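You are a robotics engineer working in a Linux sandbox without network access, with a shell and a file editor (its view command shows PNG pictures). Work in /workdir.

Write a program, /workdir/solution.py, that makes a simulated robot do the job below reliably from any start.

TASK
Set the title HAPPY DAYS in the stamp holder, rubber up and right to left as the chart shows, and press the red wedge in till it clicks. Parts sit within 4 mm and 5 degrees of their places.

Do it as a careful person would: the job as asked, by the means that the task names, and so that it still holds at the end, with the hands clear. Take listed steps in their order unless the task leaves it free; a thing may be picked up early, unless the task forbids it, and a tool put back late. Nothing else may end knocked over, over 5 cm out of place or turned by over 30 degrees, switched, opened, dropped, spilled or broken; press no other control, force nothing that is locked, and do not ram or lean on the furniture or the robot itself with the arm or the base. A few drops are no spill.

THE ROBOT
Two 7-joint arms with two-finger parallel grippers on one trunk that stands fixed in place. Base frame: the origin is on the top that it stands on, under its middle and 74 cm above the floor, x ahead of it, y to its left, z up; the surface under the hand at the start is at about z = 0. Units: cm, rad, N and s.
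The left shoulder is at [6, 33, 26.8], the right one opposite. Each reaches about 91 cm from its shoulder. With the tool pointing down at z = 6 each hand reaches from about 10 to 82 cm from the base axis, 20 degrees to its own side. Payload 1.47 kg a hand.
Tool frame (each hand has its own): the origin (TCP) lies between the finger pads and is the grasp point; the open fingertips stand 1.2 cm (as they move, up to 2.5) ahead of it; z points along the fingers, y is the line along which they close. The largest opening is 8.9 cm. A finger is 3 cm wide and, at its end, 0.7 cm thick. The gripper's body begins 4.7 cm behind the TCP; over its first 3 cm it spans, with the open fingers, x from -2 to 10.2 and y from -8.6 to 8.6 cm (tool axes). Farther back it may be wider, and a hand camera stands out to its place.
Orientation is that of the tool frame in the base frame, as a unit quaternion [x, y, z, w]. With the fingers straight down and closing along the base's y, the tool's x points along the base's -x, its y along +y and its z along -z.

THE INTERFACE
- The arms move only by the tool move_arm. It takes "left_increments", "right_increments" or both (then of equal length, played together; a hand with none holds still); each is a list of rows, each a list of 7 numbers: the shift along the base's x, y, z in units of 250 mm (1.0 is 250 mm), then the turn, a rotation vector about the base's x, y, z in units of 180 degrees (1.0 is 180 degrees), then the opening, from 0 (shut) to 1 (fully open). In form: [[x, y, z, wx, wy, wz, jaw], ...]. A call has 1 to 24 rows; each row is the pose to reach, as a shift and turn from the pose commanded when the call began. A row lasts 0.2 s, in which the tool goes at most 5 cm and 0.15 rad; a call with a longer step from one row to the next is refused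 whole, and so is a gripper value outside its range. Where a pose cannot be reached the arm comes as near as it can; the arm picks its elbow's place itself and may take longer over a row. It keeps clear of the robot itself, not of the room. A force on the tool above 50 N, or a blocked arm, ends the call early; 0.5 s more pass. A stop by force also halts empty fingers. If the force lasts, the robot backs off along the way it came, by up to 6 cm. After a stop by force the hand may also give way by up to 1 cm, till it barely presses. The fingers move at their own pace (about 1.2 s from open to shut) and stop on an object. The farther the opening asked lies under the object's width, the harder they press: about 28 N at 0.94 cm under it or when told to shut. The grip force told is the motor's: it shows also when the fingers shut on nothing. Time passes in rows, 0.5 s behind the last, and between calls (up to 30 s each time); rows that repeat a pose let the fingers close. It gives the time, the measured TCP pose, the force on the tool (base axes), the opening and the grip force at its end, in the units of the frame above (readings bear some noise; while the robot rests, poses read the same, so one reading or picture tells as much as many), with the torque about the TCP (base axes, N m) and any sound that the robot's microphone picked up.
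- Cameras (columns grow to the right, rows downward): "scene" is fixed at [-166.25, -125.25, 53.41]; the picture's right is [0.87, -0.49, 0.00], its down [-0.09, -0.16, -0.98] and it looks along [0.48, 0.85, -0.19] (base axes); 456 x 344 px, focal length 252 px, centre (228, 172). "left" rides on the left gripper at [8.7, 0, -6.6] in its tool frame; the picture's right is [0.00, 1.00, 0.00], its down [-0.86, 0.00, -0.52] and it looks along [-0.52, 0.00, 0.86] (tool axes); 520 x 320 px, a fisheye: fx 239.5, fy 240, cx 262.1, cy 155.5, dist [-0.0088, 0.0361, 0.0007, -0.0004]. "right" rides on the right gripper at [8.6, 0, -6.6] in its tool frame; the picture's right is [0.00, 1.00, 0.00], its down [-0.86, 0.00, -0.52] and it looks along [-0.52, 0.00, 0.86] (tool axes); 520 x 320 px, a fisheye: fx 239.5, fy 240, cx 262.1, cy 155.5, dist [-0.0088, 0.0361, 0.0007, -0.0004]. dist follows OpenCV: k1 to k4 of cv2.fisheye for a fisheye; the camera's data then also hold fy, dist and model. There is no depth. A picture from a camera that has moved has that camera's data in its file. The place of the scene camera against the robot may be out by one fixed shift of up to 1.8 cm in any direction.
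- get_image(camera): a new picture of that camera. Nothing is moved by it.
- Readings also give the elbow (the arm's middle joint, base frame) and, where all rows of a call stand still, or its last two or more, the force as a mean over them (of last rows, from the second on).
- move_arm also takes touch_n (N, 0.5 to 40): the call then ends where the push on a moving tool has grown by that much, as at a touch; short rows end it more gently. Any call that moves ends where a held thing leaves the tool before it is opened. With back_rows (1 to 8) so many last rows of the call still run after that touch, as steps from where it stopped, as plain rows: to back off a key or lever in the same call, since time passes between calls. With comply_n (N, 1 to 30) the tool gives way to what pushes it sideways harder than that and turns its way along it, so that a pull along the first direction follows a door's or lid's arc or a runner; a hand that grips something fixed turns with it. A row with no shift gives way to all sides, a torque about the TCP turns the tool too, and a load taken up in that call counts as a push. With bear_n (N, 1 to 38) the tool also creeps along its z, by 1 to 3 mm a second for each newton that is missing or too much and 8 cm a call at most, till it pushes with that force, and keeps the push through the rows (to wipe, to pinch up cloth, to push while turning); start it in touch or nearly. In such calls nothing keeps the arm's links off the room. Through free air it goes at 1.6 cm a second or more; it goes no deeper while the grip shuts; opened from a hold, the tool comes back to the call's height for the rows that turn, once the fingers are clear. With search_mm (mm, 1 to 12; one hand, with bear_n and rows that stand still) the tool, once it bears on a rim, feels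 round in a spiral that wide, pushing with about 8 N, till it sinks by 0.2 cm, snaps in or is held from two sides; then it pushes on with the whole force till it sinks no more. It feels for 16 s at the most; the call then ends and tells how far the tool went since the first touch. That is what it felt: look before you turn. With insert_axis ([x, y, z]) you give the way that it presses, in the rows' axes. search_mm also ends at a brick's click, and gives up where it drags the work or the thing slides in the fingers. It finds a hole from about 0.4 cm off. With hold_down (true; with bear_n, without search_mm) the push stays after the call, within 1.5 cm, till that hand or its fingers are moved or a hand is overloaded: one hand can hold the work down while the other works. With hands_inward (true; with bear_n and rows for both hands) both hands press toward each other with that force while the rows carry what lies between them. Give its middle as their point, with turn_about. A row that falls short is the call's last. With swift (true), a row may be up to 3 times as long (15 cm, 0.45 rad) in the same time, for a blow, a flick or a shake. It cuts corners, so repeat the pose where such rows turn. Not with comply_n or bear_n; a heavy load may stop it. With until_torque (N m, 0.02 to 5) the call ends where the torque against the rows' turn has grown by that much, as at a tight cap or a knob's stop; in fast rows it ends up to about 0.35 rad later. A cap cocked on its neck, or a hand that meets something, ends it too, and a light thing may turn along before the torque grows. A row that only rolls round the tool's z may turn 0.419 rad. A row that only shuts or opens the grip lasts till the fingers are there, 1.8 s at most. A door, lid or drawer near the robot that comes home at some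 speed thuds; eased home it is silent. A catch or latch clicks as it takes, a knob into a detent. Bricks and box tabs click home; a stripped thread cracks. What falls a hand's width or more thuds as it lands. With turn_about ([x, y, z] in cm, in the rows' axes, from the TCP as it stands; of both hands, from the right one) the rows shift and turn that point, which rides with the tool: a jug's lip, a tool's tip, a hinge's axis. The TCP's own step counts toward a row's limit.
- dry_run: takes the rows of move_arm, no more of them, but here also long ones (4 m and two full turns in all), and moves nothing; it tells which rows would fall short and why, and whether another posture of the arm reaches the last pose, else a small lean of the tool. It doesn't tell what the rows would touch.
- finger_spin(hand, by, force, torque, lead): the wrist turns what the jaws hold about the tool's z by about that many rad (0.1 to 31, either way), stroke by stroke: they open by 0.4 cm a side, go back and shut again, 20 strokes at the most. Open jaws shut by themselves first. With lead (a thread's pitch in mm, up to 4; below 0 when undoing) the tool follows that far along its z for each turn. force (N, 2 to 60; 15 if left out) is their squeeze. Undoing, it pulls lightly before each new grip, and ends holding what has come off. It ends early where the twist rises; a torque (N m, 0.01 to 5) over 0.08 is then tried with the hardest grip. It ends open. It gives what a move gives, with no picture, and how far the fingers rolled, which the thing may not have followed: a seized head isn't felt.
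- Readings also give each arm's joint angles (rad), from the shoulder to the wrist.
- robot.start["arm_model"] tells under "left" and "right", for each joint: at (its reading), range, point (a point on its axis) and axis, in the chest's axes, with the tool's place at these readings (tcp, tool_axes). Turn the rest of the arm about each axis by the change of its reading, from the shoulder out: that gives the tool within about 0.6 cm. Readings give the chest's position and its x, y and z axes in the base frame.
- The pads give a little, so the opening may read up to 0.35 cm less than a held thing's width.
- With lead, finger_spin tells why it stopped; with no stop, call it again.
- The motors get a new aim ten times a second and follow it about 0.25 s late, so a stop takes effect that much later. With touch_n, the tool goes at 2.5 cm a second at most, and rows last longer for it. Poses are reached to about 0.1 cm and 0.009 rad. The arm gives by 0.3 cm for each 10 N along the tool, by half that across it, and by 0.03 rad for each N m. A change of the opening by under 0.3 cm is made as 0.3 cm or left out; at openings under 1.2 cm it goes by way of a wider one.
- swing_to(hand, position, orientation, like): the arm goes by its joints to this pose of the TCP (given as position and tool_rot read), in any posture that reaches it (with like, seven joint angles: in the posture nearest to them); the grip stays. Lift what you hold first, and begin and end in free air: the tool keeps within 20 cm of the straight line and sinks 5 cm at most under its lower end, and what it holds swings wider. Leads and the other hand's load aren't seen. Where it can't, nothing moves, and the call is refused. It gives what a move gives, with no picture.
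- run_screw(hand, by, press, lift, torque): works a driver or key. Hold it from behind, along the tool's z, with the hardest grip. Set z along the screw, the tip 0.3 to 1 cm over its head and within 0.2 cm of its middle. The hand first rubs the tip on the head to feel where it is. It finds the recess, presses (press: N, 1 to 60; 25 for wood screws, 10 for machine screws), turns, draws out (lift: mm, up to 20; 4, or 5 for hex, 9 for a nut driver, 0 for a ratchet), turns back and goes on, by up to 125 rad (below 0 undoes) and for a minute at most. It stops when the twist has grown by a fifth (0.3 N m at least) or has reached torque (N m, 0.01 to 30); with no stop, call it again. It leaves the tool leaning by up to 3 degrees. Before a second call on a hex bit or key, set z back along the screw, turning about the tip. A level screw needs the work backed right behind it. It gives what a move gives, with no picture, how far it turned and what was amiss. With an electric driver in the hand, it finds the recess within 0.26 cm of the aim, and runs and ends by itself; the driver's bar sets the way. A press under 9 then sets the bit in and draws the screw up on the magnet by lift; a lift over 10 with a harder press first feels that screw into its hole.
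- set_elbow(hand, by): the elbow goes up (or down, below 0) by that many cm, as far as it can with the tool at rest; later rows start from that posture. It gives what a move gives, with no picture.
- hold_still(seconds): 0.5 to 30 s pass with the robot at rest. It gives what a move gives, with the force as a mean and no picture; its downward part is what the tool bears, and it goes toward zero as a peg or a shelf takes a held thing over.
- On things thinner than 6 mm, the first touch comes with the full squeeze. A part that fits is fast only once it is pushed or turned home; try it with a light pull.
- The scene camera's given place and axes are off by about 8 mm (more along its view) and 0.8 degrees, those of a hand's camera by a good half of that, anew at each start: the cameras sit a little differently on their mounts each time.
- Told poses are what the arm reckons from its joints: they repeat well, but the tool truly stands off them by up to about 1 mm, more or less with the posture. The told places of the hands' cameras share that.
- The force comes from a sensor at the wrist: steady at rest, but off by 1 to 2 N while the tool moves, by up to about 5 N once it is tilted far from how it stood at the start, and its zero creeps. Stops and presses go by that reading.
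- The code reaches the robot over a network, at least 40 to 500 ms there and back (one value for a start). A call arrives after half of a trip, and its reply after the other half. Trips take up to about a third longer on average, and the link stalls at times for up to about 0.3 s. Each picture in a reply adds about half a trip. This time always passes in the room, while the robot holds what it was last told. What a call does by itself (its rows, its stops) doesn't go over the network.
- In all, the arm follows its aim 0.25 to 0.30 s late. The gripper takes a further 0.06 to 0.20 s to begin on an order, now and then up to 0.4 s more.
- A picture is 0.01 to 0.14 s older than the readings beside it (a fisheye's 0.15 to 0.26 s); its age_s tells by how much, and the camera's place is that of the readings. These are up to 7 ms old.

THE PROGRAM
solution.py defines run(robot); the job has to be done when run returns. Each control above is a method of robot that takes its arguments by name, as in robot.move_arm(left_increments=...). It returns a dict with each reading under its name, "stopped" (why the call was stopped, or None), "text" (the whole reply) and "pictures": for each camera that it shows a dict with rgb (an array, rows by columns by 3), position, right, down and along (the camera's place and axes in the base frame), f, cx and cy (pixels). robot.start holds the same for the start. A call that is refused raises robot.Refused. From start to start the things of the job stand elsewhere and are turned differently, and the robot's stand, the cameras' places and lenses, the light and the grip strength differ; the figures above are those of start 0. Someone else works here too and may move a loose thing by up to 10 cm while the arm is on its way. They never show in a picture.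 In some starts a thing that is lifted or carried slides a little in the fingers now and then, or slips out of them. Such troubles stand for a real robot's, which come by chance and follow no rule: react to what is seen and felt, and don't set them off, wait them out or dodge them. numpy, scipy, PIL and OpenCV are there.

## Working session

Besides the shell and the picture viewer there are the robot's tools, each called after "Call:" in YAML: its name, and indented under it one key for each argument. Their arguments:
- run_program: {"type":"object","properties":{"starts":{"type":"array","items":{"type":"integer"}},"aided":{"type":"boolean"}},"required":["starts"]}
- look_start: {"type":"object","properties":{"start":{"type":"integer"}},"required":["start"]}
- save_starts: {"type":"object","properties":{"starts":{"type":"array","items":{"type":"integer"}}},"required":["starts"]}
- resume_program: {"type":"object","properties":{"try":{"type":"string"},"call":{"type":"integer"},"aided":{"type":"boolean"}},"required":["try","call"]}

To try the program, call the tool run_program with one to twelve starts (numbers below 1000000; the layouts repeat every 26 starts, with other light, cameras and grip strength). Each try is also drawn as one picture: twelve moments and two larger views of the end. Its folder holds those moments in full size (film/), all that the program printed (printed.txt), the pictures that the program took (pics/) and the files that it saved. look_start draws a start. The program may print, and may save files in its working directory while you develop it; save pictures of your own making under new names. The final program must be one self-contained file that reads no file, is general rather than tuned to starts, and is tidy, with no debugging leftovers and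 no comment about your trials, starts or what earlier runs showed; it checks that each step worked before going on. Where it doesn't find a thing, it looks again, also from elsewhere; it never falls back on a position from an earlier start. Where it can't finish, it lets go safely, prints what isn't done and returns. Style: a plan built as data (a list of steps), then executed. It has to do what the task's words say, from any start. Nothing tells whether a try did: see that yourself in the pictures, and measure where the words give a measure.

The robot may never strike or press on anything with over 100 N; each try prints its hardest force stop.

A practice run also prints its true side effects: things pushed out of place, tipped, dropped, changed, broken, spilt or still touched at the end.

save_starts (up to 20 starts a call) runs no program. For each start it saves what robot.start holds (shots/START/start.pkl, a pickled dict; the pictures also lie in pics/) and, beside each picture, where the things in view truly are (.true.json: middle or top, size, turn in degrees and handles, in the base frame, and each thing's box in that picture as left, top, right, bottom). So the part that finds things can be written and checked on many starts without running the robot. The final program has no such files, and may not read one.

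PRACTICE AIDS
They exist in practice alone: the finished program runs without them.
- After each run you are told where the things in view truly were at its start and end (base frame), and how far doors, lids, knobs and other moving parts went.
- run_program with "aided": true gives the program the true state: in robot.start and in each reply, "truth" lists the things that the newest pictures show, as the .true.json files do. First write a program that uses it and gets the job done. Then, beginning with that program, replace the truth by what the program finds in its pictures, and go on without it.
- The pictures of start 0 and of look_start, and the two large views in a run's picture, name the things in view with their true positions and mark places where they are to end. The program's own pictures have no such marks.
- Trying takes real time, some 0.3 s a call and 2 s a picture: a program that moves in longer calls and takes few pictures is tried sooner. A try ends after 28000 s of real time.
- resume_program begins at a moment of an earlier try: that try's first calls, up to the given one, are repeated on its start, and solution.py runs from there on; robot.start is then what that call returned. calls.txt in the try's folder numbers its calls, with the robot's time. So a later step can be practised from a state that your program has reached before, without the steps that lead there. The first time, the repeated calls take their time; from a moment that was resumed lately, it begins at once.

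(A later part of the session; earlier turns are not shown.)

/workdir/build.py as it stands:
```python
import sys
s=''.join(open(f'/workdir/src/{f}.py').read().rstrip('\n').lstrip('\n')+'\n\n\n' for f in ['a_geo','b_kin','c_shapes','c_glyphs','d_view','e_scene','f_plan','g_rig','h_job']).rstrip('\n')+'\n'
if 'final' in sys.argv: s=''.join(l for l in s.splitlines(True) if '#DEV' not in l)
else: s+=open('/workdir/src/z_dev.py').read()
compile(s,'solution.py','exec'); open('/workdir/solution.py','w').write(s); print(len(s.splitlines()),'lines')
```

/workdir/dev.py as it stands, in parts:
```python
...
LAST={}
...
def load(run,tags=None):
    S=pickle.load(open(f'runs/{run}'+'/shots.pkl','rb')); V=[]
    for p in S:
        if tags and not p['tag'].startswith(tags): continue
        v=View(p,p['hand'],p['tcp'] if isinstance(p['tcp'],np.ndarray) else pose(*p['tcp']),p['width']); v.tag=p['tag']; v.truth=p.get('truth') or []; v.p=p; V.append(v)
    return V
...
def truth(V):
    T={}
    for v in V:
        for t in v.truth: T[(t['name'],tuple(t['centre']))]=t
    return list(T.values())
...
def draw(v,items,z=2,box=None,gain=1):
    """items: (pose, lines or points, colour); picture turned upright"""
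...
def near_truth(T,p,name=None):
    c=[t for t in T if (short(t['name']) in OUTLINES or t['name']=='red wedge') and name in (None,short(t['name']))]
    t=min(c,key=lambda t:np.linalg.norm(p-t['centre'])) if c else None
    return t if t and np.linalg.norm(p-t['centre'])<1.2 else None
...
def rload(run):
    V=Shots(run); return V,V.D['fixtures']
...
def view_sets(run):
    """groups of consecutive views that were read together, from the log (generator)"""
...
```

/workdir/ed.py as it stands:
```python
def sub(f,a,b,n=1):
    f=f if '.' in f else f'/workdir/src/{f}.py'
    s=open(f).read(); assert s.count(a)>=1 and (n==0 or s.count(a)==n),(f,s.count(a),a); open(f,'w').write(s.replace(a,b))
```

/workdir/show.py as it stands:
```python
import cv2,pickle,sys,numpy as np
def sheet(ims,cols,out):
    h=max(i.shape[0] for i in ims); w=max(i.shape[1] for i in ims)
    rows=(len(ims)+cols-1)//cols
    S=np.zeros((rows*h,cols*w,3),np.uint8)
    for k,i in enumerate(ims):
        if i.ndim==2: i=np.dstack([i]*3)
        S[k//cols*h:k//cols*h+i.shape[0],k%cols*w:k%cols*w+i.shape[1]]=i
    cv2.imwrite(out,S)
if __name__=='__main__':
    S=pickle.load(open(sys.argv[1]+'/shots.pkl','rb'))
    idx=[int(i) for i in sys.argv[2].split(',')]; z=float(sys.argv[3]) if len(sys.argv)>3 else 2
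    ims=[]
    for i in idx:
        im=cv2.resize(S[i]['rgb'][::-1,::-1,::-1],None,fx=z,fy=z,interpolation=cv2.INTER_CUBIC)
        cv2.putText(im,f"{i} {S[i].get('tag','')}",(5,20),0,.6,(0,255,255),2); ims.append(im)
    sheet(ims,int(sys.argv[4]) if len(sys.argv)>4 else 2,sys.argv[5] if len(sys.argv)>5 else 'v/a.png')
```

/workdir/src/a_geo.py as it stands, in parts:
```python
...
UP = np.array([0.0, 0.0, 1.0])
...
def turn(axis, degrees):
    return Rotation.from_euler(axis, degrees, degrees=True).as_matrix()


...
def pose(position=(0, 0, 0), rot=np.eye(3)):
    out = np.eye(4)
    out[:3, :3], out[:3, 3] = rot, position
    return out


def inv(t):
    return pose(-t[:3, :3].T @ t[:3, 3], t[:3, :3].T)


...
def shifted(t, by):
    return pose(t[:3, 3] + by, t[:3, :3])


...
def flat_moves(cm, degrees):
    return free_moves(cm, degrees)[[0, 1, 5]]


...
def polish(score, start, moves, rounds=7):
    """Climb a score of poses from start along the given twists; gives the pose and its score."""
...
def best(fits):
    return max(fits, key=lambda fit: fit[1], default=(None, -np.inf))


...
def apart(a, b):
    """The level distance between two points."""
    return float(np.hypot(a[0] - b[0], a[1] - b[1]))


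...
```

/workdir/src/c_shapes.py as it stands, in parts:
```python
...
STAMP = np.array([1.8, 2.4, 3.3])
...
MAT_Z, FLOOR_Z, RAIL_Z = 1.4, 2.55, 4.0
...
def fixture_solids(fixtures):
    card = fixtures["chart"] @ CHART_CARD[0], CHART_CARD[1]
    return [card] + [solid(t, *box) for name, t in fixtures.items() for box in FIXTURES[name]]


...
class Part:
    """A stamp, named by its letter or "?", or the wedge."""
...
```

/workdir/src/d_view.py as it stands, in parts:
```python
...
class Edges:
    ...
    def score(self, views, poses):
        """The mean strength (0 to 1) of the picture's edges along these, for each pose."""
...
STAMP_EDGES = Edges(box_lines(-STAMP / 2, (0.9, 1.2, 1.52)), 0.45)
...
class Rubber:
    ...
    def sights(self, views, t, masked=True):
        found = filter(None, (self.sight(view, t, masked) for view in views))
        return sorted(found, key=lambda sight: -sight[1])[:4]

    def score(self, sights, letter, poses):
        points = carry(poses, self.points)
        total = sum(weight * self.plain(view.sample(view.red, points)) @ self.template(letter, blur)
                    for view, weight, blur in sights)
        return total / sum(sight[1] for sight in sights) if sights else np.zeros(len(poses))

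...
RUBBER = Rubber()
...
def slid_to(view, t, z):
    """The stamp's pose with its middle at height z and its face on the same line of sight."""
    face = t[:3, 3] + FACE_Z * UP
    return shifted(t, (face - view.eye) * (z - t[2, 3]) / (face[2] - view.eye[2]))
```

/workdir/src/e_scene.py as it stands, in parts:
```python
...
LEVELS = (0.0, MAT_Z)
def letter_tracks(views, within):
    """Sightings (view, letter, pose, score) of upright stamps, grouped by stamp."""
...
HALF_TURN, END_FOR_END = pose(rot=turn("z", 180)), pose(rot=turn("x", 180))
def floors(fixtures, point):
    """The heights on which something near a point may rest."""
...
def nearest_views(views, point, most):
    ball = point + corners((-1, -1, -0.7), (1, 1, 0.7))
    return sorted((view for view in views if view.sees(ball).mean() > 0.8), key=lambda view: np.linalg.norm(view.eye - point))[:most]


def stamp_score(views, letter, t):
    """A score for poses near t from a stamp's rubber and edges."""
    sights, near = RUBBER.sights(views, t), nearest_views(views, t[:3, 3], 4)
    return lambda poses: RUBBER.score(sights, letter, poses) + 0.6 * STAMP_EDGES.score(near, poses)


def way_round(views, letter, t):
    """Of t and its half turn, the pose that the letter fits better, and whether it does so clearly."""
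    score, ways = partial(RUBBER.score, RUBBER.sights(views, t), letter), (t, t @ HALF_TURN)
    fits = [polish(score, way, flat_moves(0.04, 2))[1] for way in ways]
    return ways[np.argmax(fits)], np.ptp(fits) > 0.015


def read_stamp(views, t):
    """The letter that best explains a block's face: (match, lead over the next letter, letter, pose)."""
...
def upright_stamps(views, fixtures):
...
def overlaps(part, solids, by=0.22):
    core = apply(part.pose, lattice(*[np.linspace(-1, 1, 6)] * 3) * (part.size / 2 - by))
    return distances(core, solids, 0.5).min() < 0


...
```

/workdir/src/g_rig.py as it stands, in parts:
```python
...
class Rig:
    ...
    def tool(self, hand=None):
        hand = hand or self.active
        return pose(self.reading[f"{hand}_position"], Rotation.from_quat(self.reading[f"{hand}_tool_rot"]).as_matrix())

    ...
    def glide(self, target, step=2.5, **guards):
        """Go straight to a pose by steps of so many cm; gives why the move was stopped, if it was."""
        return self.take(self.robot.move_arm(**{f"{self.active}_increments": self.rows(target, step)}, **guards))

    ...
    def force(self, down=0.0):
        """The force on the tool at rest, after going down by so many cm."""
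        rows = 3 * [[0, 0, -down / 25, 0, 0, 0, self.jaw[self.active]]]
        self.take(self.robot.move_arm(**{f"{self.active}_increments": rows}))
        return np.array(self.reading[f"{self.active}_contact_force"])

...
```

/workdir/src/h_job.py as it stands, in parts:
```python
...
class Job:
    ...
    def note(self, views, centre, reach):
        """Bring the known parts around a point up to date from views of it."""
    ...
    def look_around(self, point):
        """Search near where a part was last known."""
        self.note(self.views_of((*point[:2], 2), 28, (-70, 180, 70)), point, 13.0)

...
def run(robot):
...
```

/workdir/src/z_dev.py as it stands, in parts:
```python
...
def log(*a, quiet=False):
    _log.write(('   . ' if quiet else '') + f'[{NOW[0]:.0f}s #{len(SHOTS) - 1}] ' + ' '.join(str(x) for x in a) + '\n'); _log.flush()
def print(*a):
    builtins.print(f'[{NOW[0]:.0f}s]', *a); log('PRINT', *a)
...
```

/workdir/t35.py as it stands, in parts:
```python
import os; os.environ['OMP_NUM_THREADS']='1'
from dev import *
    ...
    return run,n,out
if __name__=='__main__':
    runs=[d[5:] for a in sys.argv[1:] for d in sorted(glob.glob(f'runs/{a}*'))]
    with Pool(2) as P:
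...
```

```bash
cd /workdir && cat > t33.py <<'E'
from dev import *
V,F=rload('016_start13')
vs=V[53:56]
for tr in letter_tracks(vs,0.9): print([(h[0].k,h[1],h[2][:3,3].round(1).tolist(),round(h[3],2),round(RUBBER.sights([h[0]],h[2])[0][1])) for h in tr])
for p in upright_stamps(vs,F): print(p.name,p.at,read_stamp(vs,p.pose)[:3],[round(s[1]) for s in RUBBER.sights(vs,p.pose)],STAMP_EDGES.score(nearest_views(vs,p.at+UP,4),p.pose[None]))
T=pose((23.4,-19.8,3.05),turn('z',-49))
print(read_stamp(vs,T)[:3],STAMP_EDGES.score(nearest_views(vs,T[:3,3]+UP,4),T[None]))
cv2.imwrite('o.png',np.hstack([draw(v,[],z=4,box=(T[:3,3],300,300)) for v in vs]))
E
python3 t33.py
```

```text
[(54, '*', [29.4, -1.0, 2.7], 0.96, 133)]
[(53, '*', [32.0, 0.0, 2.7], 0.96, 63)]
[(55, '*', [30.4, -3.5, 2.7], 0.96, 107)]
[(54, 'A', [29.4, 3.1, 2.7], 0.93, 101)]
[(55, 'A', [30.4, 0.6, 2.7], 0.93, 171)]
[(53, 'A', [32.0, -8.2, 2.7], 0.92, 107)]
[(53, 'Y', [32.1, -2.1, 2.7], 0.91, 73)]
[(54, 'A', [29.4, -9.2, 2.7], 0.91, 179)]
[(54, 'Y', [29.5, -3.1, 2.7], 0.91, 152)]
[(53, 'H', [32.0, -10.3, 2.7], 0.87, 119)]
[(53, 'P', [32.1, -4.1, 2.7], 0.87, 83)]
[(54, 'P', [29.5, -5.1, 2.7], 0.87, 166)]
[(53, 'P', [32.0, -6.2, 2.7], 0.86, 95)]
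[(54, 'P', [29.5, -7.1, 2.7], 0.86, 176)]
[(54, 'H', [29.5, -11.2, 2.7], 0.85, 179)]
[(54, 'D', [29.5, 1.0, 2.7], 0.83, 118)]
[(54, '*', [23.3, -19.9, 2.7], 0.83, 71)]
[(55, 'D', [30.4, -1.5, 2.7], 0.81, 135)]
A [30.54  1.72  4.2 ] (0.9577837632417686, 0.07270322098869797, 'A') [218, 128, 60] [0.35]
* [30.54 -1.91  4.2 ] (0.9701246116348335, 0.3314303016162198, '*') [172, 136, 81] [0.32]
D [30.58 -0.12  4.2 ] (0.9576302973875388, 0.12367487801911015, 'D') [172, 150, 70] [0.3]
P [30.58 -7.35  4.2 ] (0.9616718906290078, 0.20415748326484162, 'P') [224, 122, 70] [0.29]
Y [30.59 -3.74  4.2 ] (0.9656139572057373, 0.11055979705456853, 'Y') [194, 108, 93] [0.29]
P [30.6  -5.56  4.2 ] (0.9597047756256722, 0.1843046580433524, 'P') [212, 107, 86] [0.28]
H [ 30.58 -10.95   4.2 ] (0.9711409668945729, 0.22945983272014558, 'H') [228, 151] [0.26]
A [30.55 -9.14  4.2 ] (0.9658187062077191, 0.10911166120166638, 'A') [229, 136] [0.25]
* [ 23.51 -19.73   3.05] (0.8319969307166843, 0.25272288348347716, '*') [74, 29] [0.22]
(0.8998921953893425, 0.08212512377082781, 'S') [0.25]
```

```bash
cd /workdir && python3 - <<'E'
from ed import sub
sub('e_scene','''        starts = [slid_to(view, t, floor + STAMP[2] / 2) for floor in floors(fixtures, t[:3, 3])]
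        t = best(polish(stamp_score(views, letter, start), start, flat_moves(0.06, 3), 4) for start in starts)[0]
        outline = STAMP_EDGES.score(nearest_views(views, t[:3, 3] + UP, 4), t[None])[0]
        if outline < 0.22:
            continue
''','''        starts = {floor: slid_to(view, t, floor + STAMP[2] / 2) for floor in (*LEVELS, FLOOR_Z)}
        t = best(polish(stamp_score(views, letter, start), start, flat_moves(0.06, 3), 4)
                 for floor, start in starts.items() if floor in floors(fixtures, start[:3, 3]))[0]
        if t is None or overlaps(Part(letter, t), fixture_solids(fixtures), 0.4):
            continue
        outline = STAMP_EDGES.score(nearest_views(views, t[:3, 3] + UP, 4), t[None])[0]
''')
sub('e_scene','''        if match > 0.68 and match + outline > 1.05:
''','''        LAST.setdefault('up', []).append((letter, t, match, outline, len(track)))  #DEV
        if match > 0.68 and outline > 0.22 and match + outline > 1.05:
''')
E
cat > t36.py <<'E'
import os; os.environ['OMP_NUM_THREADS']='1'
from dev import *
from multiprocessing import Pool
def job(run):
    S,F=view_sets(run); out=[]
    for V in S:
        T=truth(V); LAST.clear(); upright_stamps(V,F)
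        for L,t,m,o,n in LAST.get('up',[]):
            tt=near_truth(T,t[:3,3],L)
            out.append((tt is not None and np.linalg.norm(t[:3,3]-tt['centre'])<.6,round(m,2),round(float(o),2),n,L,V[0].tag[0],round(t[2,3],1),run[1:].replace('start',''),V[0].k))
    return out
if __name__=='__main__':
    runs=[d[5:] for a in sys.argv[1:] for d in sorted(glob.glob(f'runs/{a}*'))]
    with Pool(2) as P: R=sum(P.map(job,runs),[])
    f=lambda X:' | '.join(' '.join(map(str,r[1:])) for r in X)
    Tr=[r for r in R if r[0]]; print(len(Tr))
    print('low match',f(sorted(Tr)[:14])); print('low outline',f(sorted(Tr,key=lambda r:r[2])[:10])); print('low sum',f(sorted(Tr,key=lambda r:r[2]+r[1])[:10])); print('overview low',f(sorted([r for r in Tr if r[5]=='o'])[:8]))
    print('false',f(sorted([r for r in R if not r[0]],reverse=True)[:20]))
E
python3 t36.py 014 015 016
```

```text
1172
low match 0.64 0.41 1 A o 4.2 15_4 109 | 0.65 0.37 1 A o 4.2 15_4 78 | 0.68 0.33 5 P o 4.2 15_4 137 | 0.73 0.41 1 A o 4.2 15_4 137 | 0.75 0.11 1 A v 3.0 14_7 32 | 0.75 0.37 1 P o 4.2 15_4 109 | 0.76 0.11 1 A v 3.0 14_7 36 | 0.76 0.24 1 P v 4.2 16_0 66 | 0.78 0.35 1 P o 4.2 15_4 137 | 0.79 0.37 5 P o 4.2 15_4 109 | 0.81 0.4 1 P o 4.2 15_4 78 | 0.83 0.0 1 B v 3.0 14_1 48 | 0.83 0.35 2 Y o 4.2 15_4 109 | 0.85 0.31 1 A o 1.6 15_17 0
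low outline 0.83 0.0 1 B v 3.0 14_1 48 | 0.94 0.0 1 O v 3.0 16_9 18 | 0.75 0.11 1 A v 3.0 14_7 32 | 0.76 0.11 1 A v 3.0 14_7 36 | 0.94 0.11 1 * v 4.2 15_21 91 | 0.97 0.14 1 Y v 4.2 16_13 71 | 0.91 0.14 1 * v 4.2 16_9 67 | 0.95 0.15 1 P v 4.2 16_10 49 | 0.97 0.15 1 A v 4.2 16_13 71 | 0.96 0.15 1 P v 4.2 16_13 71
low sum 0.83 0.0 1 B v 3.0 14_1 48 | 0.75 0.11 1 A v 3.0 14_7 32 | 0.76 0.11 1 A v 3.0 14_7 36 | 0.94 0.0 1 O v 3.0 16_9 18 | 0.76 0.24 1 P v 4.2 16_0 66 | 0.68 0.33 5 P o 4.2 15_4 137 | 0.65 0.37 1 A o 4.2 15_4 78 | 0.94 0.11 1 * v 4.2 15_21 91 | 0.64 0.41 1 A o 4.2 15_4 109 | 0.91 0.14 1 * v 4.2 16_9 67
overview low 0.64 0.41 1 A o 4.2 15_4 109 | 0.65 0.37 1 A o 4.2 15_4 78 | 0.68 0.33 5 P o 4.2 15_4 137 | 0.73 0.41 1 A o 4.2 15_4 137 | 0.75 0.37 1 P o 4.2 15_4 109 | 0.78 0.35 1 P o 4.2 15_4 137 | 0.79 0.37 5 P o 4.2 15_4 109 | 0.81 0.4 1 P o 4.2 15_4 78
false 0.83 0.22 1 * v 3.0 16_13 53 | 0.82 0.14 1 P o 1.6 14_1 0 | 0.81 0.27 1 V o 4.2 15_7 75 | 0.78 0.12 1 * o 1.6 16_10 0 | 0.77 0.12 1 * o 1.6 15_21 0 | 0.77 0.1 1 * o 1.6 16_17 0 | 0.76 0.13 1 * o 1.6 15_7 94 | 0.75 0.12 1 * o 1.6 15_17 67 | 0.75 0.11 1 P o 1.6 15_17 0 | 0.75 0.1 1 P o 1.6 15_21 70 | 0.73 0.22 2 * o 4.2 15_17 82 | 0.73 0.12 1 * o 1.6 16_4 0 | 0.72 0.12 1 * o 1.6 15_4 137 | 0.72 0.11 1 P o 1.6 15_4 109 | 0.72 0.1 1 S o 1.6 16_9 0 | 0.71 0.13 1 * o 1.6 16_13 0 | 0.71 0.11 1 B o 1.6 16_0 0 | 0.71 0.1 1 B o 1.6 15_7 0 | 0.7 0.12 1 P o 1.6 14_17 0 | 0.7 0.1 1 S o 1.6 16_5 0
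```

```bash
cd /workdir && python3 - <<'E'
from ed import sub
sub('e_scene','if match > 0.68 and outline > 0.22 and match + outline > 1.05:','if match > 0.78 and outline > 0.2 and match + outline > 1.1:')
sub('e_scene','if match > 0.75 and lead > 0.04:','if match > 0.8 and lead > 0.04:')
sub('e_scene','''and whether it does so clearly."""''','''and by how much."""''')
sub('e_scene','return ways[np.argmax(fits)], np.ptp(fits) > 0.015','return ways[np.argmax(fits)], float(np.ptp(fits))')
sub('e_scene','''            t, clear = way_round(views, letter, t)
            found.append((match + outline, Part(letter, t, checked=clear)))''','''            t, lead = way_round(views, letter, t)
            found.append((match + outline, Part(letter, t, checked=lead > 0.015, lead=lead)))''')
sub('c_shapes','''    checked: bool = False  # it has been seen well enough to be gripped
''','''    checked: bool = False  # it has been seen well enough to be gripped
    lead: float = 0.0  # how much better its letter has fitted this way round than after a half turn
''')
sub('a_geo','from dataclasses import dataclass','from dataclasses import dataclass, replace')
sub('h_job','''        if len(views) >= 2:
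            bench.parts.remove(part)
            self.note(views, part.at, 4.0)
        part.checked = True
''','''        part.checked = True
        if len(views) < 2:
            return
        bench.parts.remove(part)
        self.note(views, part.at, 4.0)
        seen = next((other for other in bench.parts if apart(other.at, part.at) < 1.2), None)
        if seen is None and part.name != "?":
            self.look_around(part.at)
        elif seen and seen.name == part.name:
            pool_leads(seen, part)
''')
sub('e_scene','''def read_stamp(views, t):''','''def pool_leads(part, earlier):
    """Let an earlier sighting of a stamp have its say on the way round."""
    total = part.lead + earlier.lead * round(part.pose[:3, 0] @ earlier.pose[:3, 0] * 0.52)
    part.pose, part.lead = part.pose if total >= 0 else part.pose @ HALF_TURN, abs(total)


def read_stamp(views, t):''')
sub('h_job','rig.load = Part(part.name, inv(move.pick) @ part.pose, part.sure)','rig.load = replace(part, pose=inv(move.pick) @ part.pose, checked=False)')
sub('h_job','return Part(self.rig.load.name, self.rig.tool() @ self.rig.load.pose, self.rig.load.sure)','return replace(self.rig.load, pose=self.rig.tool() @ self.rig.load.pose)')
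sub('h_job','''            push = (rig.force(0.15 * (short > 0.7)) - free) @ across
            log("lowered", round(short, 2), "push", round(push, 1), "at", round(rig.tool()[0, 3], 2))  #DEV
            if short < 0.7:
                rig.glide(shifted(rig.tool(), 0.1 * UP + np.clip(0.02 * push, -0.1, 0.1) * across))
                return True
            if abs(push) < 0.7:
                break
            place = shifted(place, 0.1 * np.sign(push) * across)
            rig.glide(shifted(place, (short + 0.2) * UP))
        return False''','''            force = rig.force(0.15 * (short > 0.7)) - free
            push = force @ across
            log("lowered", round(short, 2), "push", round(push, 1), round(force[2], 1), "at", round(rig.tool()[0, 3], 2))  #DEV
            if short < 0.7:
                rig.glide(shifted(rig.tool(), 0.1 * UP + np.clip(0.02 * push, -0.1, 0.1) * across))
                return True
            if abs(push) > 0.7:
                place = shifted(place, 0.1 * np.sign(push) * across)
                rig.glide(shifted(place, (short + 0.2) * UP))
            elif force[2] > 1.2:
                break
        return False''')
E
grep -n "0.52" src/e_scene.py
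```

```text
143:    total = part.lead + earlier.lead * round(part.pose[:3, 0] @ earlier.pose[:3, 0] * 0.52)
```

```bash
cd /workdir && python3 - <<'E'
from ed import sub
sub('e_scene','''    total = part.lead + earlier.lead * round(part.pose[:3, 0] @ earlier.pose[:3, 0] * 0.52)
    part.pose, part.lead = part.pose if total >= 0 else part.pose @ HALF_TURN, abs(total)
''','''    agreement = part.pose[:3, 0] @ earlier.pose[:3, 0]
    if abs(agreement) > 0.96:
        part.lead += earlier.lead * np.sign(agreement)
    if part.lead < 0:
        part.pose, part.lead = part.pose @ HALF_TURN, -part.lead
''')
E
for r in runs/01[456]_*; do grep -B5 "held thing left" $r/log.txt | cut -c1-110 | sed "s/^/${r#runs/0} /"; done; python3 build.py; OMP_NUM_THREADS=1 python3 t15.py 5 12 10 2>&1 | cut -c1-420
```

```text
15_start4    . [341s #45] confirm * 0.98
15_start4 [341s #45] hover [-0.01 -0.05  0.  ] -0.0 [('TRUE', 'star stamp', [0.0, 0.1, -0.05], -1, 0)]
15_start4    . [344s #45] glide l [44.88, 21.79, 5.66] F [-0.2, 0.3, -0.3] w 3.0 q [0.5, 0.1, -0.2, 2.5, 0.0, 0.6, 2.6] 
15_start4    . [346s #45] set_jaws l [44.88, 21.8, 5.66] F [-0.3, 0.2, 0.0] w 1.8 q [0.5, 0.1, -0.2, 2.5, 0.0, 0.6, 2.6]
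15_start4    . [347s #45] glide l [44.86, 21.76, 9.94] F [0.0, 0.1, -0.5] w 1.8 q [0.5, -0.0, -0.2, 2.5, -0.0, 0.7, 2.6]
15_start4    . [348s #45] travel l [37.82, 23.64, 10.18] F [-0.2, 0.4, -0.3] w 0.0 q [0.3, -0.2, -0.1, 2.7, -0.0, 0.7, 2
16_start13 [442s #49] hover [-0.19  0.1   0.  ] -0.9 [('TRUE', 'letter y stamp', [0.13, -0.07, -0.0], -178, 90)]
16_start13    . [445s #49] glide l [29.31, -21.24, 4.51] F [-0.4, -0.6, 0.1] w 3.57 q [1.2, 0.5, -0.0, 2.1, -0.9, 0.2, -1
16_start13    . [446s #49] set_jaws l [29.3, -21.26, 4.53] F [-0.3, -0.5, 0.1] w 2.41 q [1.2, 0.5, -0.0, 2.1, -0.9, 0.2, 
16_start13    . [448s #49] glide l [29.25, -21.26, 8.89] F [-0.3, -0.5, -0.3] w 2.41 q [1.1, 0.4, 0.1, 2.1, -0.8, 0.3, -2
16_start13    . [450s #49] travel l [26.03, 4.35, 21.04] F [-0.1, -0.8, -0.1] w 2.41 q [1.0, -0.4, 0.0, 2.5, 0.0, 1.1, -2
16_start13    . [453s #49] travel l [26.02, 4.32, 20.96] F [-0.1, -0.7, -0.4] w 0.0 q [0.9, -0.4, 0.0, 2.5, 0.0, 1.1, -0.
1836 lines
5 4s r r! r (Pr w1.8 p0>0 r0.41 24,-13) r l l l! (Ar w2.4 p-12>-12 r0.69 31,25) (Ar w2.4 p-22>68 r0.19 41,37) l (Yl w1.8 p0>0 r0.92 28,-19) l l l
12 1s l l r! r l r r (Ar w1.8 p0>0 r0.31 30,28) r l l l
10 3s r! l l r r r r r l (Sl w3.3 p-12>-12 r0.12 28,-20) (Sl w2.4 p-22>68 r0.19 28,-20) l (wedgel w1.2 p0>0 r0.68 33,32) l
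```

Call:
run_program:
  starts: [31,27,28,3,32,8,11,12,14]
  aided: true

```text
start 31: the program ran to its end; ended at 622 s after 371 calls; force stops 0; side effects: none; picture: runs/018_start31/film.png
truly, at the start (base frame, cm): letter h stamp middle [32.5, 24.5, 3.0], turned -86.0 degrees; letter a stamp middle [28.4, -15.8, 3.0], turned 58.0 degrees; letter p stamp middle [25.7, 12.0, 3.0], turned 73.0 degrees; letter p stamp middle [32.5, -18.5, 3.0], turned -83.0 degrees; letter y stamp middle [16.8, -24.5, 1.6], turned 146.0 degrees; star stamp middle [42.5, 24.3, 3.0], turned -32.0 degrees; letter d stamp middle [32.3, -11.2, 3.0], turned 164.0 degrees; letter a stamp middle [16.5, 28.6, 0.9], turned -2.0 degrees; letter y stamp middle [32.5, 30.0, 3.0], turned -83.0 degrees; letter s stamp middle [22.6, -19.8, 3.0], turned -176.0 degrees; red wedge middle [34.2, 38.2, 3.0], turned 47.0 degrees; stamp chart middle [48.5, 3.0, 7.8], turned -90.0 degrees; wedge stand middle [40.0, 29.5, 2.3], turned -90.0 degrees; green project board middle [37.0, 3.0, 1.2], turned -90.0 degrees; letter r stamp middle [39.5, -16.0, 3.0], turned -96.0 degrees; stamp holder middle [30.5, 3.0, 2.7], turned -90.0 degrees
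truly, at the end (base frame, cm): letter h stamp middle [30.5, -5.9, 4.2], turned -90.0 degrees; letter a stamp middle [30.6, -4.1, 4.2], turned -90.0 degrees; letter p stamp middle [30.5, -0.5, 4.2], turned -90.0 degrees; letter p stamp middle [30.5, -2.3, 4.2], turned -90.0 degrees; letter y stamp middle [30.5, 8.5, 4.2], turned -90.0 degrees; star stamp middle [30.6, 3.1, 4.2], turned -90.0 degrees; letter d stamp middle [30.5, 4.9, 4.2], turned -90.0 degrees; letter a stamp middle [30.5, 6.7, 4.2], turned -90.0 degrees; letter y stamp middle [30.5, 1.3, 4.2], turned -90.0 degrees; letter s stamp middle [30.6, 10.3, 4.2], turned -90.0 degrees; red wedge middle [30.5, 12.1, 4.2], turned -90.0 degrees; letter b stamp middle [32.5, 19.0, 3.0], turned -86.0 degrees; stamp holder middle [30.5, 3.0, 2.7], turned -90.0 degrees; green project board middle [37.0, 3.0, 1.2], turned -90.0 degrees; letter v stamp middle [25.5, 30.0, 3.0], turned -90.0 degrees; stamp chart middle [48.5, 3.0, 7.8], turned -90.0 degrees

start 27: the program ran to its end; ended at 510 s after 269 calls; force stops 0; side effects: none; picture: runs/018_start27/film.png
truly, at the start (base frame, cm): letter h stamp middle [33.8, 24.5, 3.0], turned 134.0 degrees; letter a stamp middle [24.8, -10.2, 3.0], turned 8.0 degrees; letter p stamp middle [15.8, 22.2, 1.6], turned 116.0 degrees; letter p stamp middle [32.5, -18.5, 3.0], turned -83.0 degrees; letter y stamp middle [28.6, -30.1, 3.0], turned 141.0 degrees; star stamp middle [41.5, 24.0, 3.0], turned 77.0 degrees; letter d stamp middle [36.3, -11.9, 3.0], turned 58.0 degrees; letter a stamp middle [27.3, 24.8, 3.0], turned -18.0 degrees; letter y stamp middle [35.0, 33.3, 3.0], turned -69.0 degrees; letter s stamp middle [18.4, -16.8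, 1.6], turned 161.0 degrees; red wedge middle [45.1, 27.2, 3.0], turned -94.0 degrees; stamp chart middle [48.5, 3.0, 7.8], turned -90.0 degrees; green project board middle [37.0, 3.0, 1.2], turned -90.0 degrees; letter r stamp middle [39.5, -16.0, 3.0], turned -96.0 degrees; stamp holder middle [30.5, 3.0, 2.7], turned -90.0 degrees; letter b stamp middle [32.5, 19.0, 3.0], turned -86.0 degrees
truly, at the end (base frame, cm): letter h stamp middle [30.5, -5.9, 4.2], turned -90.0 degrees; letter a stamp middle [30.6, 6.7, 4.2], turned -90.0 degrees; letter p stamp middle [30.5, -0.5, 4.2], turned -90.0 degrees; letter p stamp middle [30.5, -2.3, 4.2], turned -90.0 degrees; letter y stamp middle [30.6, 1.3, 4.2], turned -90.0 degrees; star stamp middle [30.5, 3.1, 4.2], turned -90.0 degrees; letter d stamp middle [30.6, 4.9, 4.2], turned -90.0 degrees; letter a stamp middle [30.5, -4.1, 4.2], turned -90.0 degrees; letter y stamp middle [30.5, 8.5, 4.2], turned -90.0 degrees; letter s stamp middle [30.5, 10.3, 4.2], turned -90.0 degrees; red wedge middle [30.5, 12.1, 4.2], turned 89.0 degrees; stamp holder middle [30.5, 2.9, 2.7], turned -90.0 degrees; green project board middle [37.0, 3.0, 1.2], turned -90.0 degrees; letter r stamp middle [39.5, -16.0, 3.0], turned -96.0 degrees; stamp chart middle [48.5, 3.0, 7.8], turned -90.0 degrees; letter b stamp middle [32.5, 19.0, 3.0], turned -86.0 degrees

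start 28: the program ran to its end; ended at 528 s after 308 calls; force stops 0; side effects: none; picture: runs/018_start28/film.png
truly, at the start (base frame, cm): letter h stamp middle [32.5, 14.5, 3.0], turned -86.0 degrees; letter a stamp middle [22.0, -11.4, 3.0], turned 37.0 degrees; letter p stamp middle [24.3, 5.7, 3.0], turned -112.0 degrees; letter p stamp middle [32.5, -28.5, 3.0], turned -83.0 degrees; letter y stamp middle [18.7, -33.7, 1.6], turned -59.0 degrees; star stamp middle [46.5, 11.6, 3.0], turned 7.0 degrees; letter d stamp middle [32.5, -23.0, 3.0], turned -96.0 degrees; letter a stamp middle [20.6, 12.2, 3.0], turned 89.0 degrees; letter y stamp middle [34.0, 19.3, 3.0], turned 24.0 degrees; letter s stamp middle [22.6, -28.9, 3.0], turned 120.0 degrees; red wedge middle [45.1, 24.0, 3.0], turned 155.0 degrees; letter r stamp middle [39.5, -26.0, 3.0], turned -96.0 degrees; letter b stamp middle [32.5, 9.0, 3.0], turned -86.0 degrees; wedge stand middle [40.0, 19.5, 2.3], turned -90.0 degrees; letter v stamp middle [25.5, 20.0, 3.0], turned -90.0 degrees; stamp chart middle [48.5, -7.0, 7.8], turned -90.0 degrees
truly, at the end (base frame, cm): letter h stamp middle [30.5, -15.9, 4.2], turned -90.0 degrees; letter a stamp middle [30.5, -3.3, 4.2], turned -90.0 degrees; letter p stamp middle [30.6, -10.5, 4.2], turned -90.0 degrees; letter p stamp middle [30.5, -12.3, 4.2], turned -90.0 degrees; letter y stamp middle [30.6, -1.5, 4.2], turned -90.0 degrees; star stamp middle [30.6, -6.9, 4.2], turned -90.0 degrees; letter d stamp middle [30.5, -5.1, 4.2], turned -90.0 degrees; letter a stamp middle [30.5, -14.1, 4.2], turned -90.0 degrees; letter y stamp middle [30.6, -8.7, 4.2], turned -90.0 degrees; letter s stamp middle [30.5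, 0.3, 4.2], turned -90.0 degrees; red wedge middle [30.5, 2.1, 4.2], turned -90.0 degrees; stamp holder middle [30.5, -7.0, 2.7], turned -90.0 degrees; green project board middle [37.0, -7.0, 1.2], turned -90.0 degrees; letter r stamp middle [39.5, -26.0, 3.0], turned -96.0 degrees; stamp chart middle [48.5, -7.0, 7.8], turned -90.0 degrees; letter b stamp middle [32.5, 9.0, 3.0], turned -86.0 degrees

start 3: the program ran to its end; ended at 486 s after 296 calls; force stops 0; side effects: none; picture: runs/018_start3/film.png
truly, at the start (base frame, cm): letter h stamp middle [32.5, 24.5, 3.0], turned -86.0 degrees; letter a stamp middle [20.7, -8.1, 3.0], turned -128.0 degrees; letter p stamp middle [17.9, 15.8, 1.6], turned 23.0 degrees; letter p stamp middle [32.5, -18.5, 3.0], turned -83.0 degrees; letter y stamp middle [23.8, -29.3, 3.0], turned -15.0 degrees; star stamp middle [39.5, 22.0, 3.0], turned -86.0 degrees; letter d stamp middle [32.5, -13.0, 3.0], turned -96.0 degrees; letter a stamp middle [18.7, 21.1, 1.6], turned 131.0 degrees; letter y stamp middle [32.5, 30.0, 3.0], turned -83.0 degrees; letter s stamp middle [17.4, -17.2, 1.6], turned -79.0 degrees; red wedge middle [34.1, 37.1, 3.0], turned -170.0 degrees; stamp chart middle [48.5, 3.0, 7.8], turned -90.0 degrees; green project board middle [37.0, 3.0, 1.2], turned -90.0 degrees; letter r stamp middle [39.5, -16.0, 3.0], turned -96.0 degrees; red twine middle [26.2, 51.2, 0.5]; stamp holder middle [30.5, 3.0, 2.7], turned -90.0 degrees
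truly, at the end (base frame, cm): letter h stamp middle [30.6, -5.9, 4.2], turned -90.0 degrees; letter a stamp middle [30.6, -4.1, 4.2], turned -90.0 degrees; letter p stamp middle [30.6, -0.5, 4.2], turned -90.0 degrees; letter p stamp middle [30.6, -2.3, 4.2], turned -90.0 degrees; letter y stamp middle [30.5, 1.3, 4.2], turned -90.0 degrees; star stamp middle [30.5, 3.1, 4.2], turned -90.0 degrees; letter d stamp middle [30.5, 4.9, 4.2], turned -90.0 degrees; letter a stamp middle [30.6, 6.7, 4.2], turned -90.0 degrees; letter y stamp middle [30.5, 8.5, 4.2], turned -90.0 degrees; letter s stamp middle [30.5, 10.3, 4.2], turned -90.0 degrees; red wedge middle [30.5, 12.1, 4.2], turned 90.0 degrees; stamp holder middle [30.5, 2.9, 2.7], turned -90.0 degrees; green project board middle [37.0, 3.0, 1.2], turned -90.0 degrees; letter r stamp middle [39.5, -16.0, 3.0], turned -96.0 degrees; stamp chart middle [48.5, 3.0, 7.8], turned -90.0 degrees; letter b stamp middle [32.5, 19.0, 3.0], turned -86.0 degrees
[168s] P: it is no longer where it was seen

start 32: the program ran to its end; ended at 580 s after 340 calls; force stops 0; side effects: none; picture: runs/018_start32/film.png
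truly, at the start (base frame, cm): letter h stamp middle [34.3, 14.1, 3.0], turned 41.0 degrees; letter a stamp middle [16.3, -23.5, 1.6], turned 11.0 degrees; letter p stamp middle [24.1, 8.1, 3.0], turned 45.0 degrees; letter p stamp middle [32.5, -28.5, 3.0], turned -83.0 degrees; letter y stamp middle [16.0, -29.5, 0.9], turned 168.0 degrees; star stamp middle [45.8, 11.5, 3.0], turned -94.0 degrees; letter d stamp middle [33.0, -24.2, 3.0], turned -85.0 degrees; letter a stamp middle [25.5, 14.5, 3.0], turned -90.0 degrees; letter y stamp middle [35.6, 19.2, 3.0], turned 31.0 degrees; letter s stamp middle [25.0, -27.0, 3.0], turned 80.0 degrees; red wedge middle [45.1, 25.2, 3.0], turned -165.0 degrees; stamp chart middle [48.5, -7.0, 7.8], turned -90.0 degrees; stamp holder middle [30.5, -7.0, 2.7], turned -90.0 degrees; green project board middle [37.0, -7.0, 1.2], turned -90.0 degrees; letter r stamp middle [39.5, -26.0, 3.0], turned -96.0 degrees; letter b stamp middle [32.5, 9.0, 3.0], turned -86.0 degrees
truly, at the end (base frame, cm): letter h stamp middle [30.6, -15.8, 4.2], turned 90.0 degrees; letter a stamp middle [30.6, -3.2, 4.2], turned -90.0 degrees; letter p stamp middle [30.6, -10.4, 4.2], turned -90.0 degrees; letter p stamp middle [30.6, -12.2, 4.2], turned -90.0 degrees; letter y stamp middle [30.5, -1.4, 4.2], turned -90.0 degrees; star stamp middle [30.6, -6.8, 4.2], turned -90.0 degrees; letter d stamp middle [30.5, -5.0, 4.2], turned -90.0 degrees; letter a stamp middle [30.6, -14.0, 4.2], turned -90.0 degrees; letter y stamp middle [30.6, -8.6, 4.2], turned -90.0 degrees; letter s stamp middle [30.5, 0.4, 4.2], turned -90.0 degrees; red wedge middle [30.5, 2.1, 4.2], turned 90.0 degrees; letter b stamp middle [32.5, 9.0, 3.0], turned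 -86.0 degrees; stamp holder middle [30.5, -7.0, 2.7], turned -90.0 degrees; green project board middle [37.0, -7.0, 1.2], turned -90.0 degrees; letter v stamp middle [25.5, 20.0, 3.0], turned -90.0 degrees; stamp chart middle [48.5, -7.0, 7.8], turned -90.0 degrees
truly, parts that move: door lever turns from 0 (shut) to 40 (open) degrees: -0 at the start, -0 to -0 on the way, -0 at the end

start 8: the program ran to its end; ended at 707 s after 379 calls; force stops 0; side effects: none; picture: runs/018_start8/film.png
truly, at the start (base frame, cm): letter h stamp middle [32.5, 9.5, 3.0], turned -86.0 degrees; letter a stamp middle [18.3, -22.7, 1.6], turned -178.0 degrees; letter p stamp middle [28.3, 2.0, 3.0], turned 42.0 degrees; letter p stamp middle [32.5, -33.5, 3.0], turned -83.0 degrees; letter y stamp middle [25.4, -41.3, 3.0], turned -137.0 degrees; star stamp middle [35.1, -3.4, 3.0], turned -154.0 degrees; letter d stamp middle [32.5, -28.0, 3.0], turned -96.0 degrees; letter a stamp middle [28.7, 9.4, 3.0], turned -5.0 degrees; letter y stamp middle [33.5, 18.8, 3.0], turned 81.0 degrees; letter s stamp middle [21.7, -29.6, 3.0], turned 143.0 degrees; red wedge middle [38.7, 11.6, 3.0], turned 78.0 degrees; letter r stamp middle [39.5, -31.0, 3.0], turned -96.0 degrees; stamp chart middle [48.5, -12.0, 7.8], turned -90.0 degrees; letter o stamp middle [32.5, -39.0, 3.0], turned -83.0 degrees; stamp holder middle [30.5, -12.0, 2.7], turned -90.0 degrees; green project board middle [37.0, -12.0, 1.2], turned -90.0 degrees
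truly, at the end (base frame, cm): letter h stamp middle [30.6, -20.8, 4.2], turned -90.0 degrees; letter a stamp middle [30.5, -8.2, 4.2], turned -90.0 degrees; letter p stamp middle [30.6, -15.4, 4.2], turned -90.0 degrees; letter p stamp middle [30.6, -17.2, 4.2], turned -90.0 degrees; letter y stamp middle [30.5, -6.4, 4.2], turned -90.0 degrees; star stamp middle [30.5, -11.8, 4.2], turned -90.0 degrees; letter d stamp middle [30.5, -10.0, 4.2], turned -90.0 degrees; letter a stamp middle [30.6, -19.0, 4.2], turned -90.0 degrees; letter y stamp middle [30.5, -13.6, 4.2], turned -90.0 degrees; letter s stamp middle [30.5, -4.6, 4.2], turned -90.0 degrees; red wedge middle [30.5, -2.9, 4.2], turned -90.0 degrees; stamp holder middle [30.5, -12.0, 2.7], turned -90.0 degrees; green project board middle [37.0, -12.0, 1.2], turned -90.0 degrees; letter r stamp middle [39.5, -31.0, 3.0], turned -96.0 degrees; stamp chart middle [48.5, -12.0, 7.8], turned -90.0 degrees; letter b stamp middle [32.5, 4.0, 3.0], turned -86.0 degrees
[293s] Y: it is no longer where it was seen
[340s] *: it slipped out of the fingers
[399s] D: it slipped out of the fingers

start 11: the program ran to its end; ended at 612 s after 335 calls; force stops 0; side effects: none; picture: runs/018_start11/film.png
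truly, at the start (base frame, cm): letter h stamp middle [32.5, 24.5, 3.0], turned -86.0 degrees; letter a stamp middle [22.2, -2.0, 3.0], turned 54.0 degrees; letter p stamp middle [16.0, 12.3, 1.6], turned -140.0 degrees; letter p stamp middle [32.5, -18.5, 3.0], turned -83.0 degrees; letter y stamp middle [17.0, -20.7, 1.6], turned 86.0 degrees; star stamp middle [40.6, 21.1, 3.0], turned -124.0 degrees; letter d stamp middle [32.5, -13.0, 3.0], turned -96.0 degrees; letter a stamp middle [17.7, 24.5, 1.6], turned 47.0 degrees; letter y stamp middle [32.5, 30.0, 3.0], turned -83.0 degrees; letter s stamp middle [22.5, -18.3, 3.0], turned -171.0 degrees; red wedge middle [36.5, 26.5, 3.0], turned 49.0 degrees; stamp chart middle [48.5, 3.0, 7.8], turned -90.0 degrees; letter r stamp middle [39.5, -16.0, 3.0], turned -96.0 degrees; stamp holder middle [30.5, 3.0, 2.7], turned -90.0 degrees; green project board middle [37.0, 3.0, 1.2], turned -90.0 degrees; letter o stamp middle [32.5, -24.0, 3.0], turned -83.0 degrees
truly, at the end (base frame, cm): letter h stamp middle [30.5, -5.9, 4.2], turned -90.0 degrees; letter a stamp middle [30.5, -4.1, 4.2], turned -90.0 degrees; letter p stamp middle [30.5, -0.5, 4.2], turned -90.0 degrees; letter p stamp middle [30.5, -2.3, 4.2], turned -90.0 degrees; letter y stamp middle [30.5, 8.5, 4.2], turned -90.0 degrees; star stamp middle [30.5, 3.1, 4.2], turned -90.0 degrees; letter d stamp middle [30.5, 4.9, 4.2], turned -90.0 degrees; letter a stamp middle [30.5, 6.7, 4.2], turned -90.0 degrees; letter y stamp middle [30.5, 1.3, 4.2], turned -90.0 degrees; letter s stamp middle [30.6, 10.3, 4.2], turned -90.0 degrees; red wedge middle [30.5, 12.1, 4.2], turned -90.0 degrees; stamp holder middle [30.5, 3.0, 2.7], turned -90.0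 degrees; green project board middle [37.0, 3.0, 1.2], turned -90.0 degrees; letter r stamp middle [39.5, -16.0, 3.0], turned -96.0 degrees; stamp chart middle [48.5, 3.0, 7.8], turned -90.0 degrees; letter b stamp middle [32.5, 19.0, 3.0], turned -86.0 degrees

start 12: the program ran to its end; ended at 625 s after 322 calls; force stops 0; side effects: none; picture: runs/018_start12/film.png
truly, at the start (base frame, cm): letter h stamp middle [32.5, 29.5, 3.0], turned -86.0 degrees; letter a stamp middle [22.6, -9.4, 3.0], turned -31.0 degrees; letter p stamp middle [18.2, 23.7, 1.6], turned -126.0 degrees; letter p stamp middle [32.5, -13.5, 3.0], turned -83.0 degrees; letter y stamp middle [15.8, -19.6, 1.6], turned 36.0 degrees; star stamp middle [40.0, 22.1, 3.0], turned -20.0 degrees; letter d stamp middle [32.5, -8.0, 3.0], turned -96.0 degrees; letter a stamp middle [18.2, 32.6, 1.6], turned 106.0 degrees; letter y stamp middle [34.5, 38.4, 3.0], turned -149.0 degrees; letter s stamp middle [26.1, -16.7, 3.0], turned -81.0 degrees; red wedge middle [45.0, 35.0, 3.0], turned -21.0 degrees; stamp chart middle [48.5, 8.0, 7.8], turned -90.0 degrees; letter r stamp middle [39.5, -11.0, 3.0], turned -96.0 degrees; green project board middle [37.0, 8.0, 1.2], turned -90.0 degrees; stamp holder middle [30.5, 8.0, 2.7], turned -90.0 degrees; wedge stand middle [40.0, 34.5, 2.3], turned -90.0 degrees
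truly, at the end (base frame, cm): letter h stamp middle [30.5, -0.9, 4.2], turned -90.0 degrees; letter a stamp middle [30.5, 0.9, 4.2], turned -90.0 degrees; letter p stamp middle [30.5, 4.5, 4.2], turned -90.0 degrees; letter p stamp middle [30.5, 2.7, 4.2], turned -90.0 degrees; letter y stamp middle [30.5, 13.5, 4.2], turned -90.0 degrees; star stamp middle [30.5, 8.1, 4.2], turned -90.0 degrees; letter d stamp middle [30.5, 9.9, 4.2], turned -90.0 degrees; letter a stamp middle [30.5, 11.7, 4.2], turned -90.0 degrees; letter y stamp middle [30.5, 6.3, 4.2], turned -90.0 degrees; letter s stamp middle [30.5, 15.3, 4.2], turned -90.0 degrees; red wedge middle [30.5, 17.1, 4.2], turned 90.0 degrees; stamp holder middle [30.5, 8.0, 2.7], turned -90.0 degrees; green project board middle [37.0, 8.0, 1.2], turned -90.0 degrees; letter r stamp middle [39.5, -11.0, 3.0], turned -96.0 degrees; stamp chart middle [48.5, 8.0, 7.8], turned -90.0 degrees; letter b stamp middle [32.5, 24.0, 3.0], turned -86.0 degrees

start 14: the program ran to its end; ended at 471 s after 284 calls; force stops 0; side effects: none; picture: runs/018_start14/film.png
truly, at the start (base frame, cm): letter h stamp middle [34.6, 13.9, 3.0], turned -70.0 degrees; letter a stamp middle [20.7, -25.8, 3.0], turned 134.0 degrees; letter p stamp middle [25.4, 6.1, 3.0], turned -179.0 degrees; letter p stamp middle [32.5, -28.5, 3.0], turned -83.0 degrees; letter y stamp middle [21.7, -36.2, 3.0], turned -86.0 degrees; star stamp middle [40.7, 6.0, 3.0], turned -123.0 degrees; letter d stamp middle [36.2, -19.3, 3.0], turned 135.0 degrees; letter a stamp middle [19.1, 17.1, 1.6], turned 83.0 degrees; letter y stamp middle [36.6, 26.0, 3.0], turned 2.0 degrees; letter s stamp middle [22.5, -30.3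, 3.0], turned -165.0 degrees; red wedge middle [40.1, 23.4, 3.0], turned 91.0 degrees; letter r stamp middle [39.5, -26.0, 3.0], turned -96.0 degrees; stamp chart middle [48.5, -7.0, 7.8], turned -90.0 degrees; letter o stamp middle [32.5, -34.0, 3.0], turned -83.0 degrees; wedge stand middle [40.0, 19.5, 2.3], turned -90.0 degrees; green project board middle [37.0, -7.0, 1.2], turned -90.0 degrees
truly, at the end (base frame, cm): letter h stamp middle [30.6, -15.9, 4.2], turned -90.0 degrees; letter a stamp middle [30.5, -3.3, 4.2], turned -90.0 degrees; letter p stamp middle [30.5, -12.3, 4.2], turned -90.0 degrees; letter p stamp middle [30.6, -10.5, 4.2], turned -90.0 degrees; letter y stamp middle [30.5, -8.7, 4.2], turned -90.0 degrees; star stamp middle [30.5, -6.9, 4.2], turned -90.0 degrees; letter d stamp middle [30.5, -5.1, 4.2], turned -90.0 degrees; letter a stamp middle [30.5, -14.1, 4.2], turned -90.0 degrees; letter y stamp middle [30.5, -1.5, 4.2], turned -90.0 degrees; letter s stamp middle [30.5, 0.3, 4.2], turned -90.0 degrees; red wedge middle [30.5, 2.1, 4.2], turned -90.0 degrees; stamp holder middle [30.5, -7.0, 2.7], turned -90.0 degrees; green project board middle [37.0, -7.0, 1.2], turned -90.0 degrees; letter r stamp middle [39.5, -26.0, 3.0], turned -96.0 degrees; stamp chart middle [48.5, -7.0, 7.8], turned -90.0 degrees; letter b stamp middle [32.5, 9.0, 3.0], turned -86.0 degrees
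[214s] Y: it slipped out of the fingers
```

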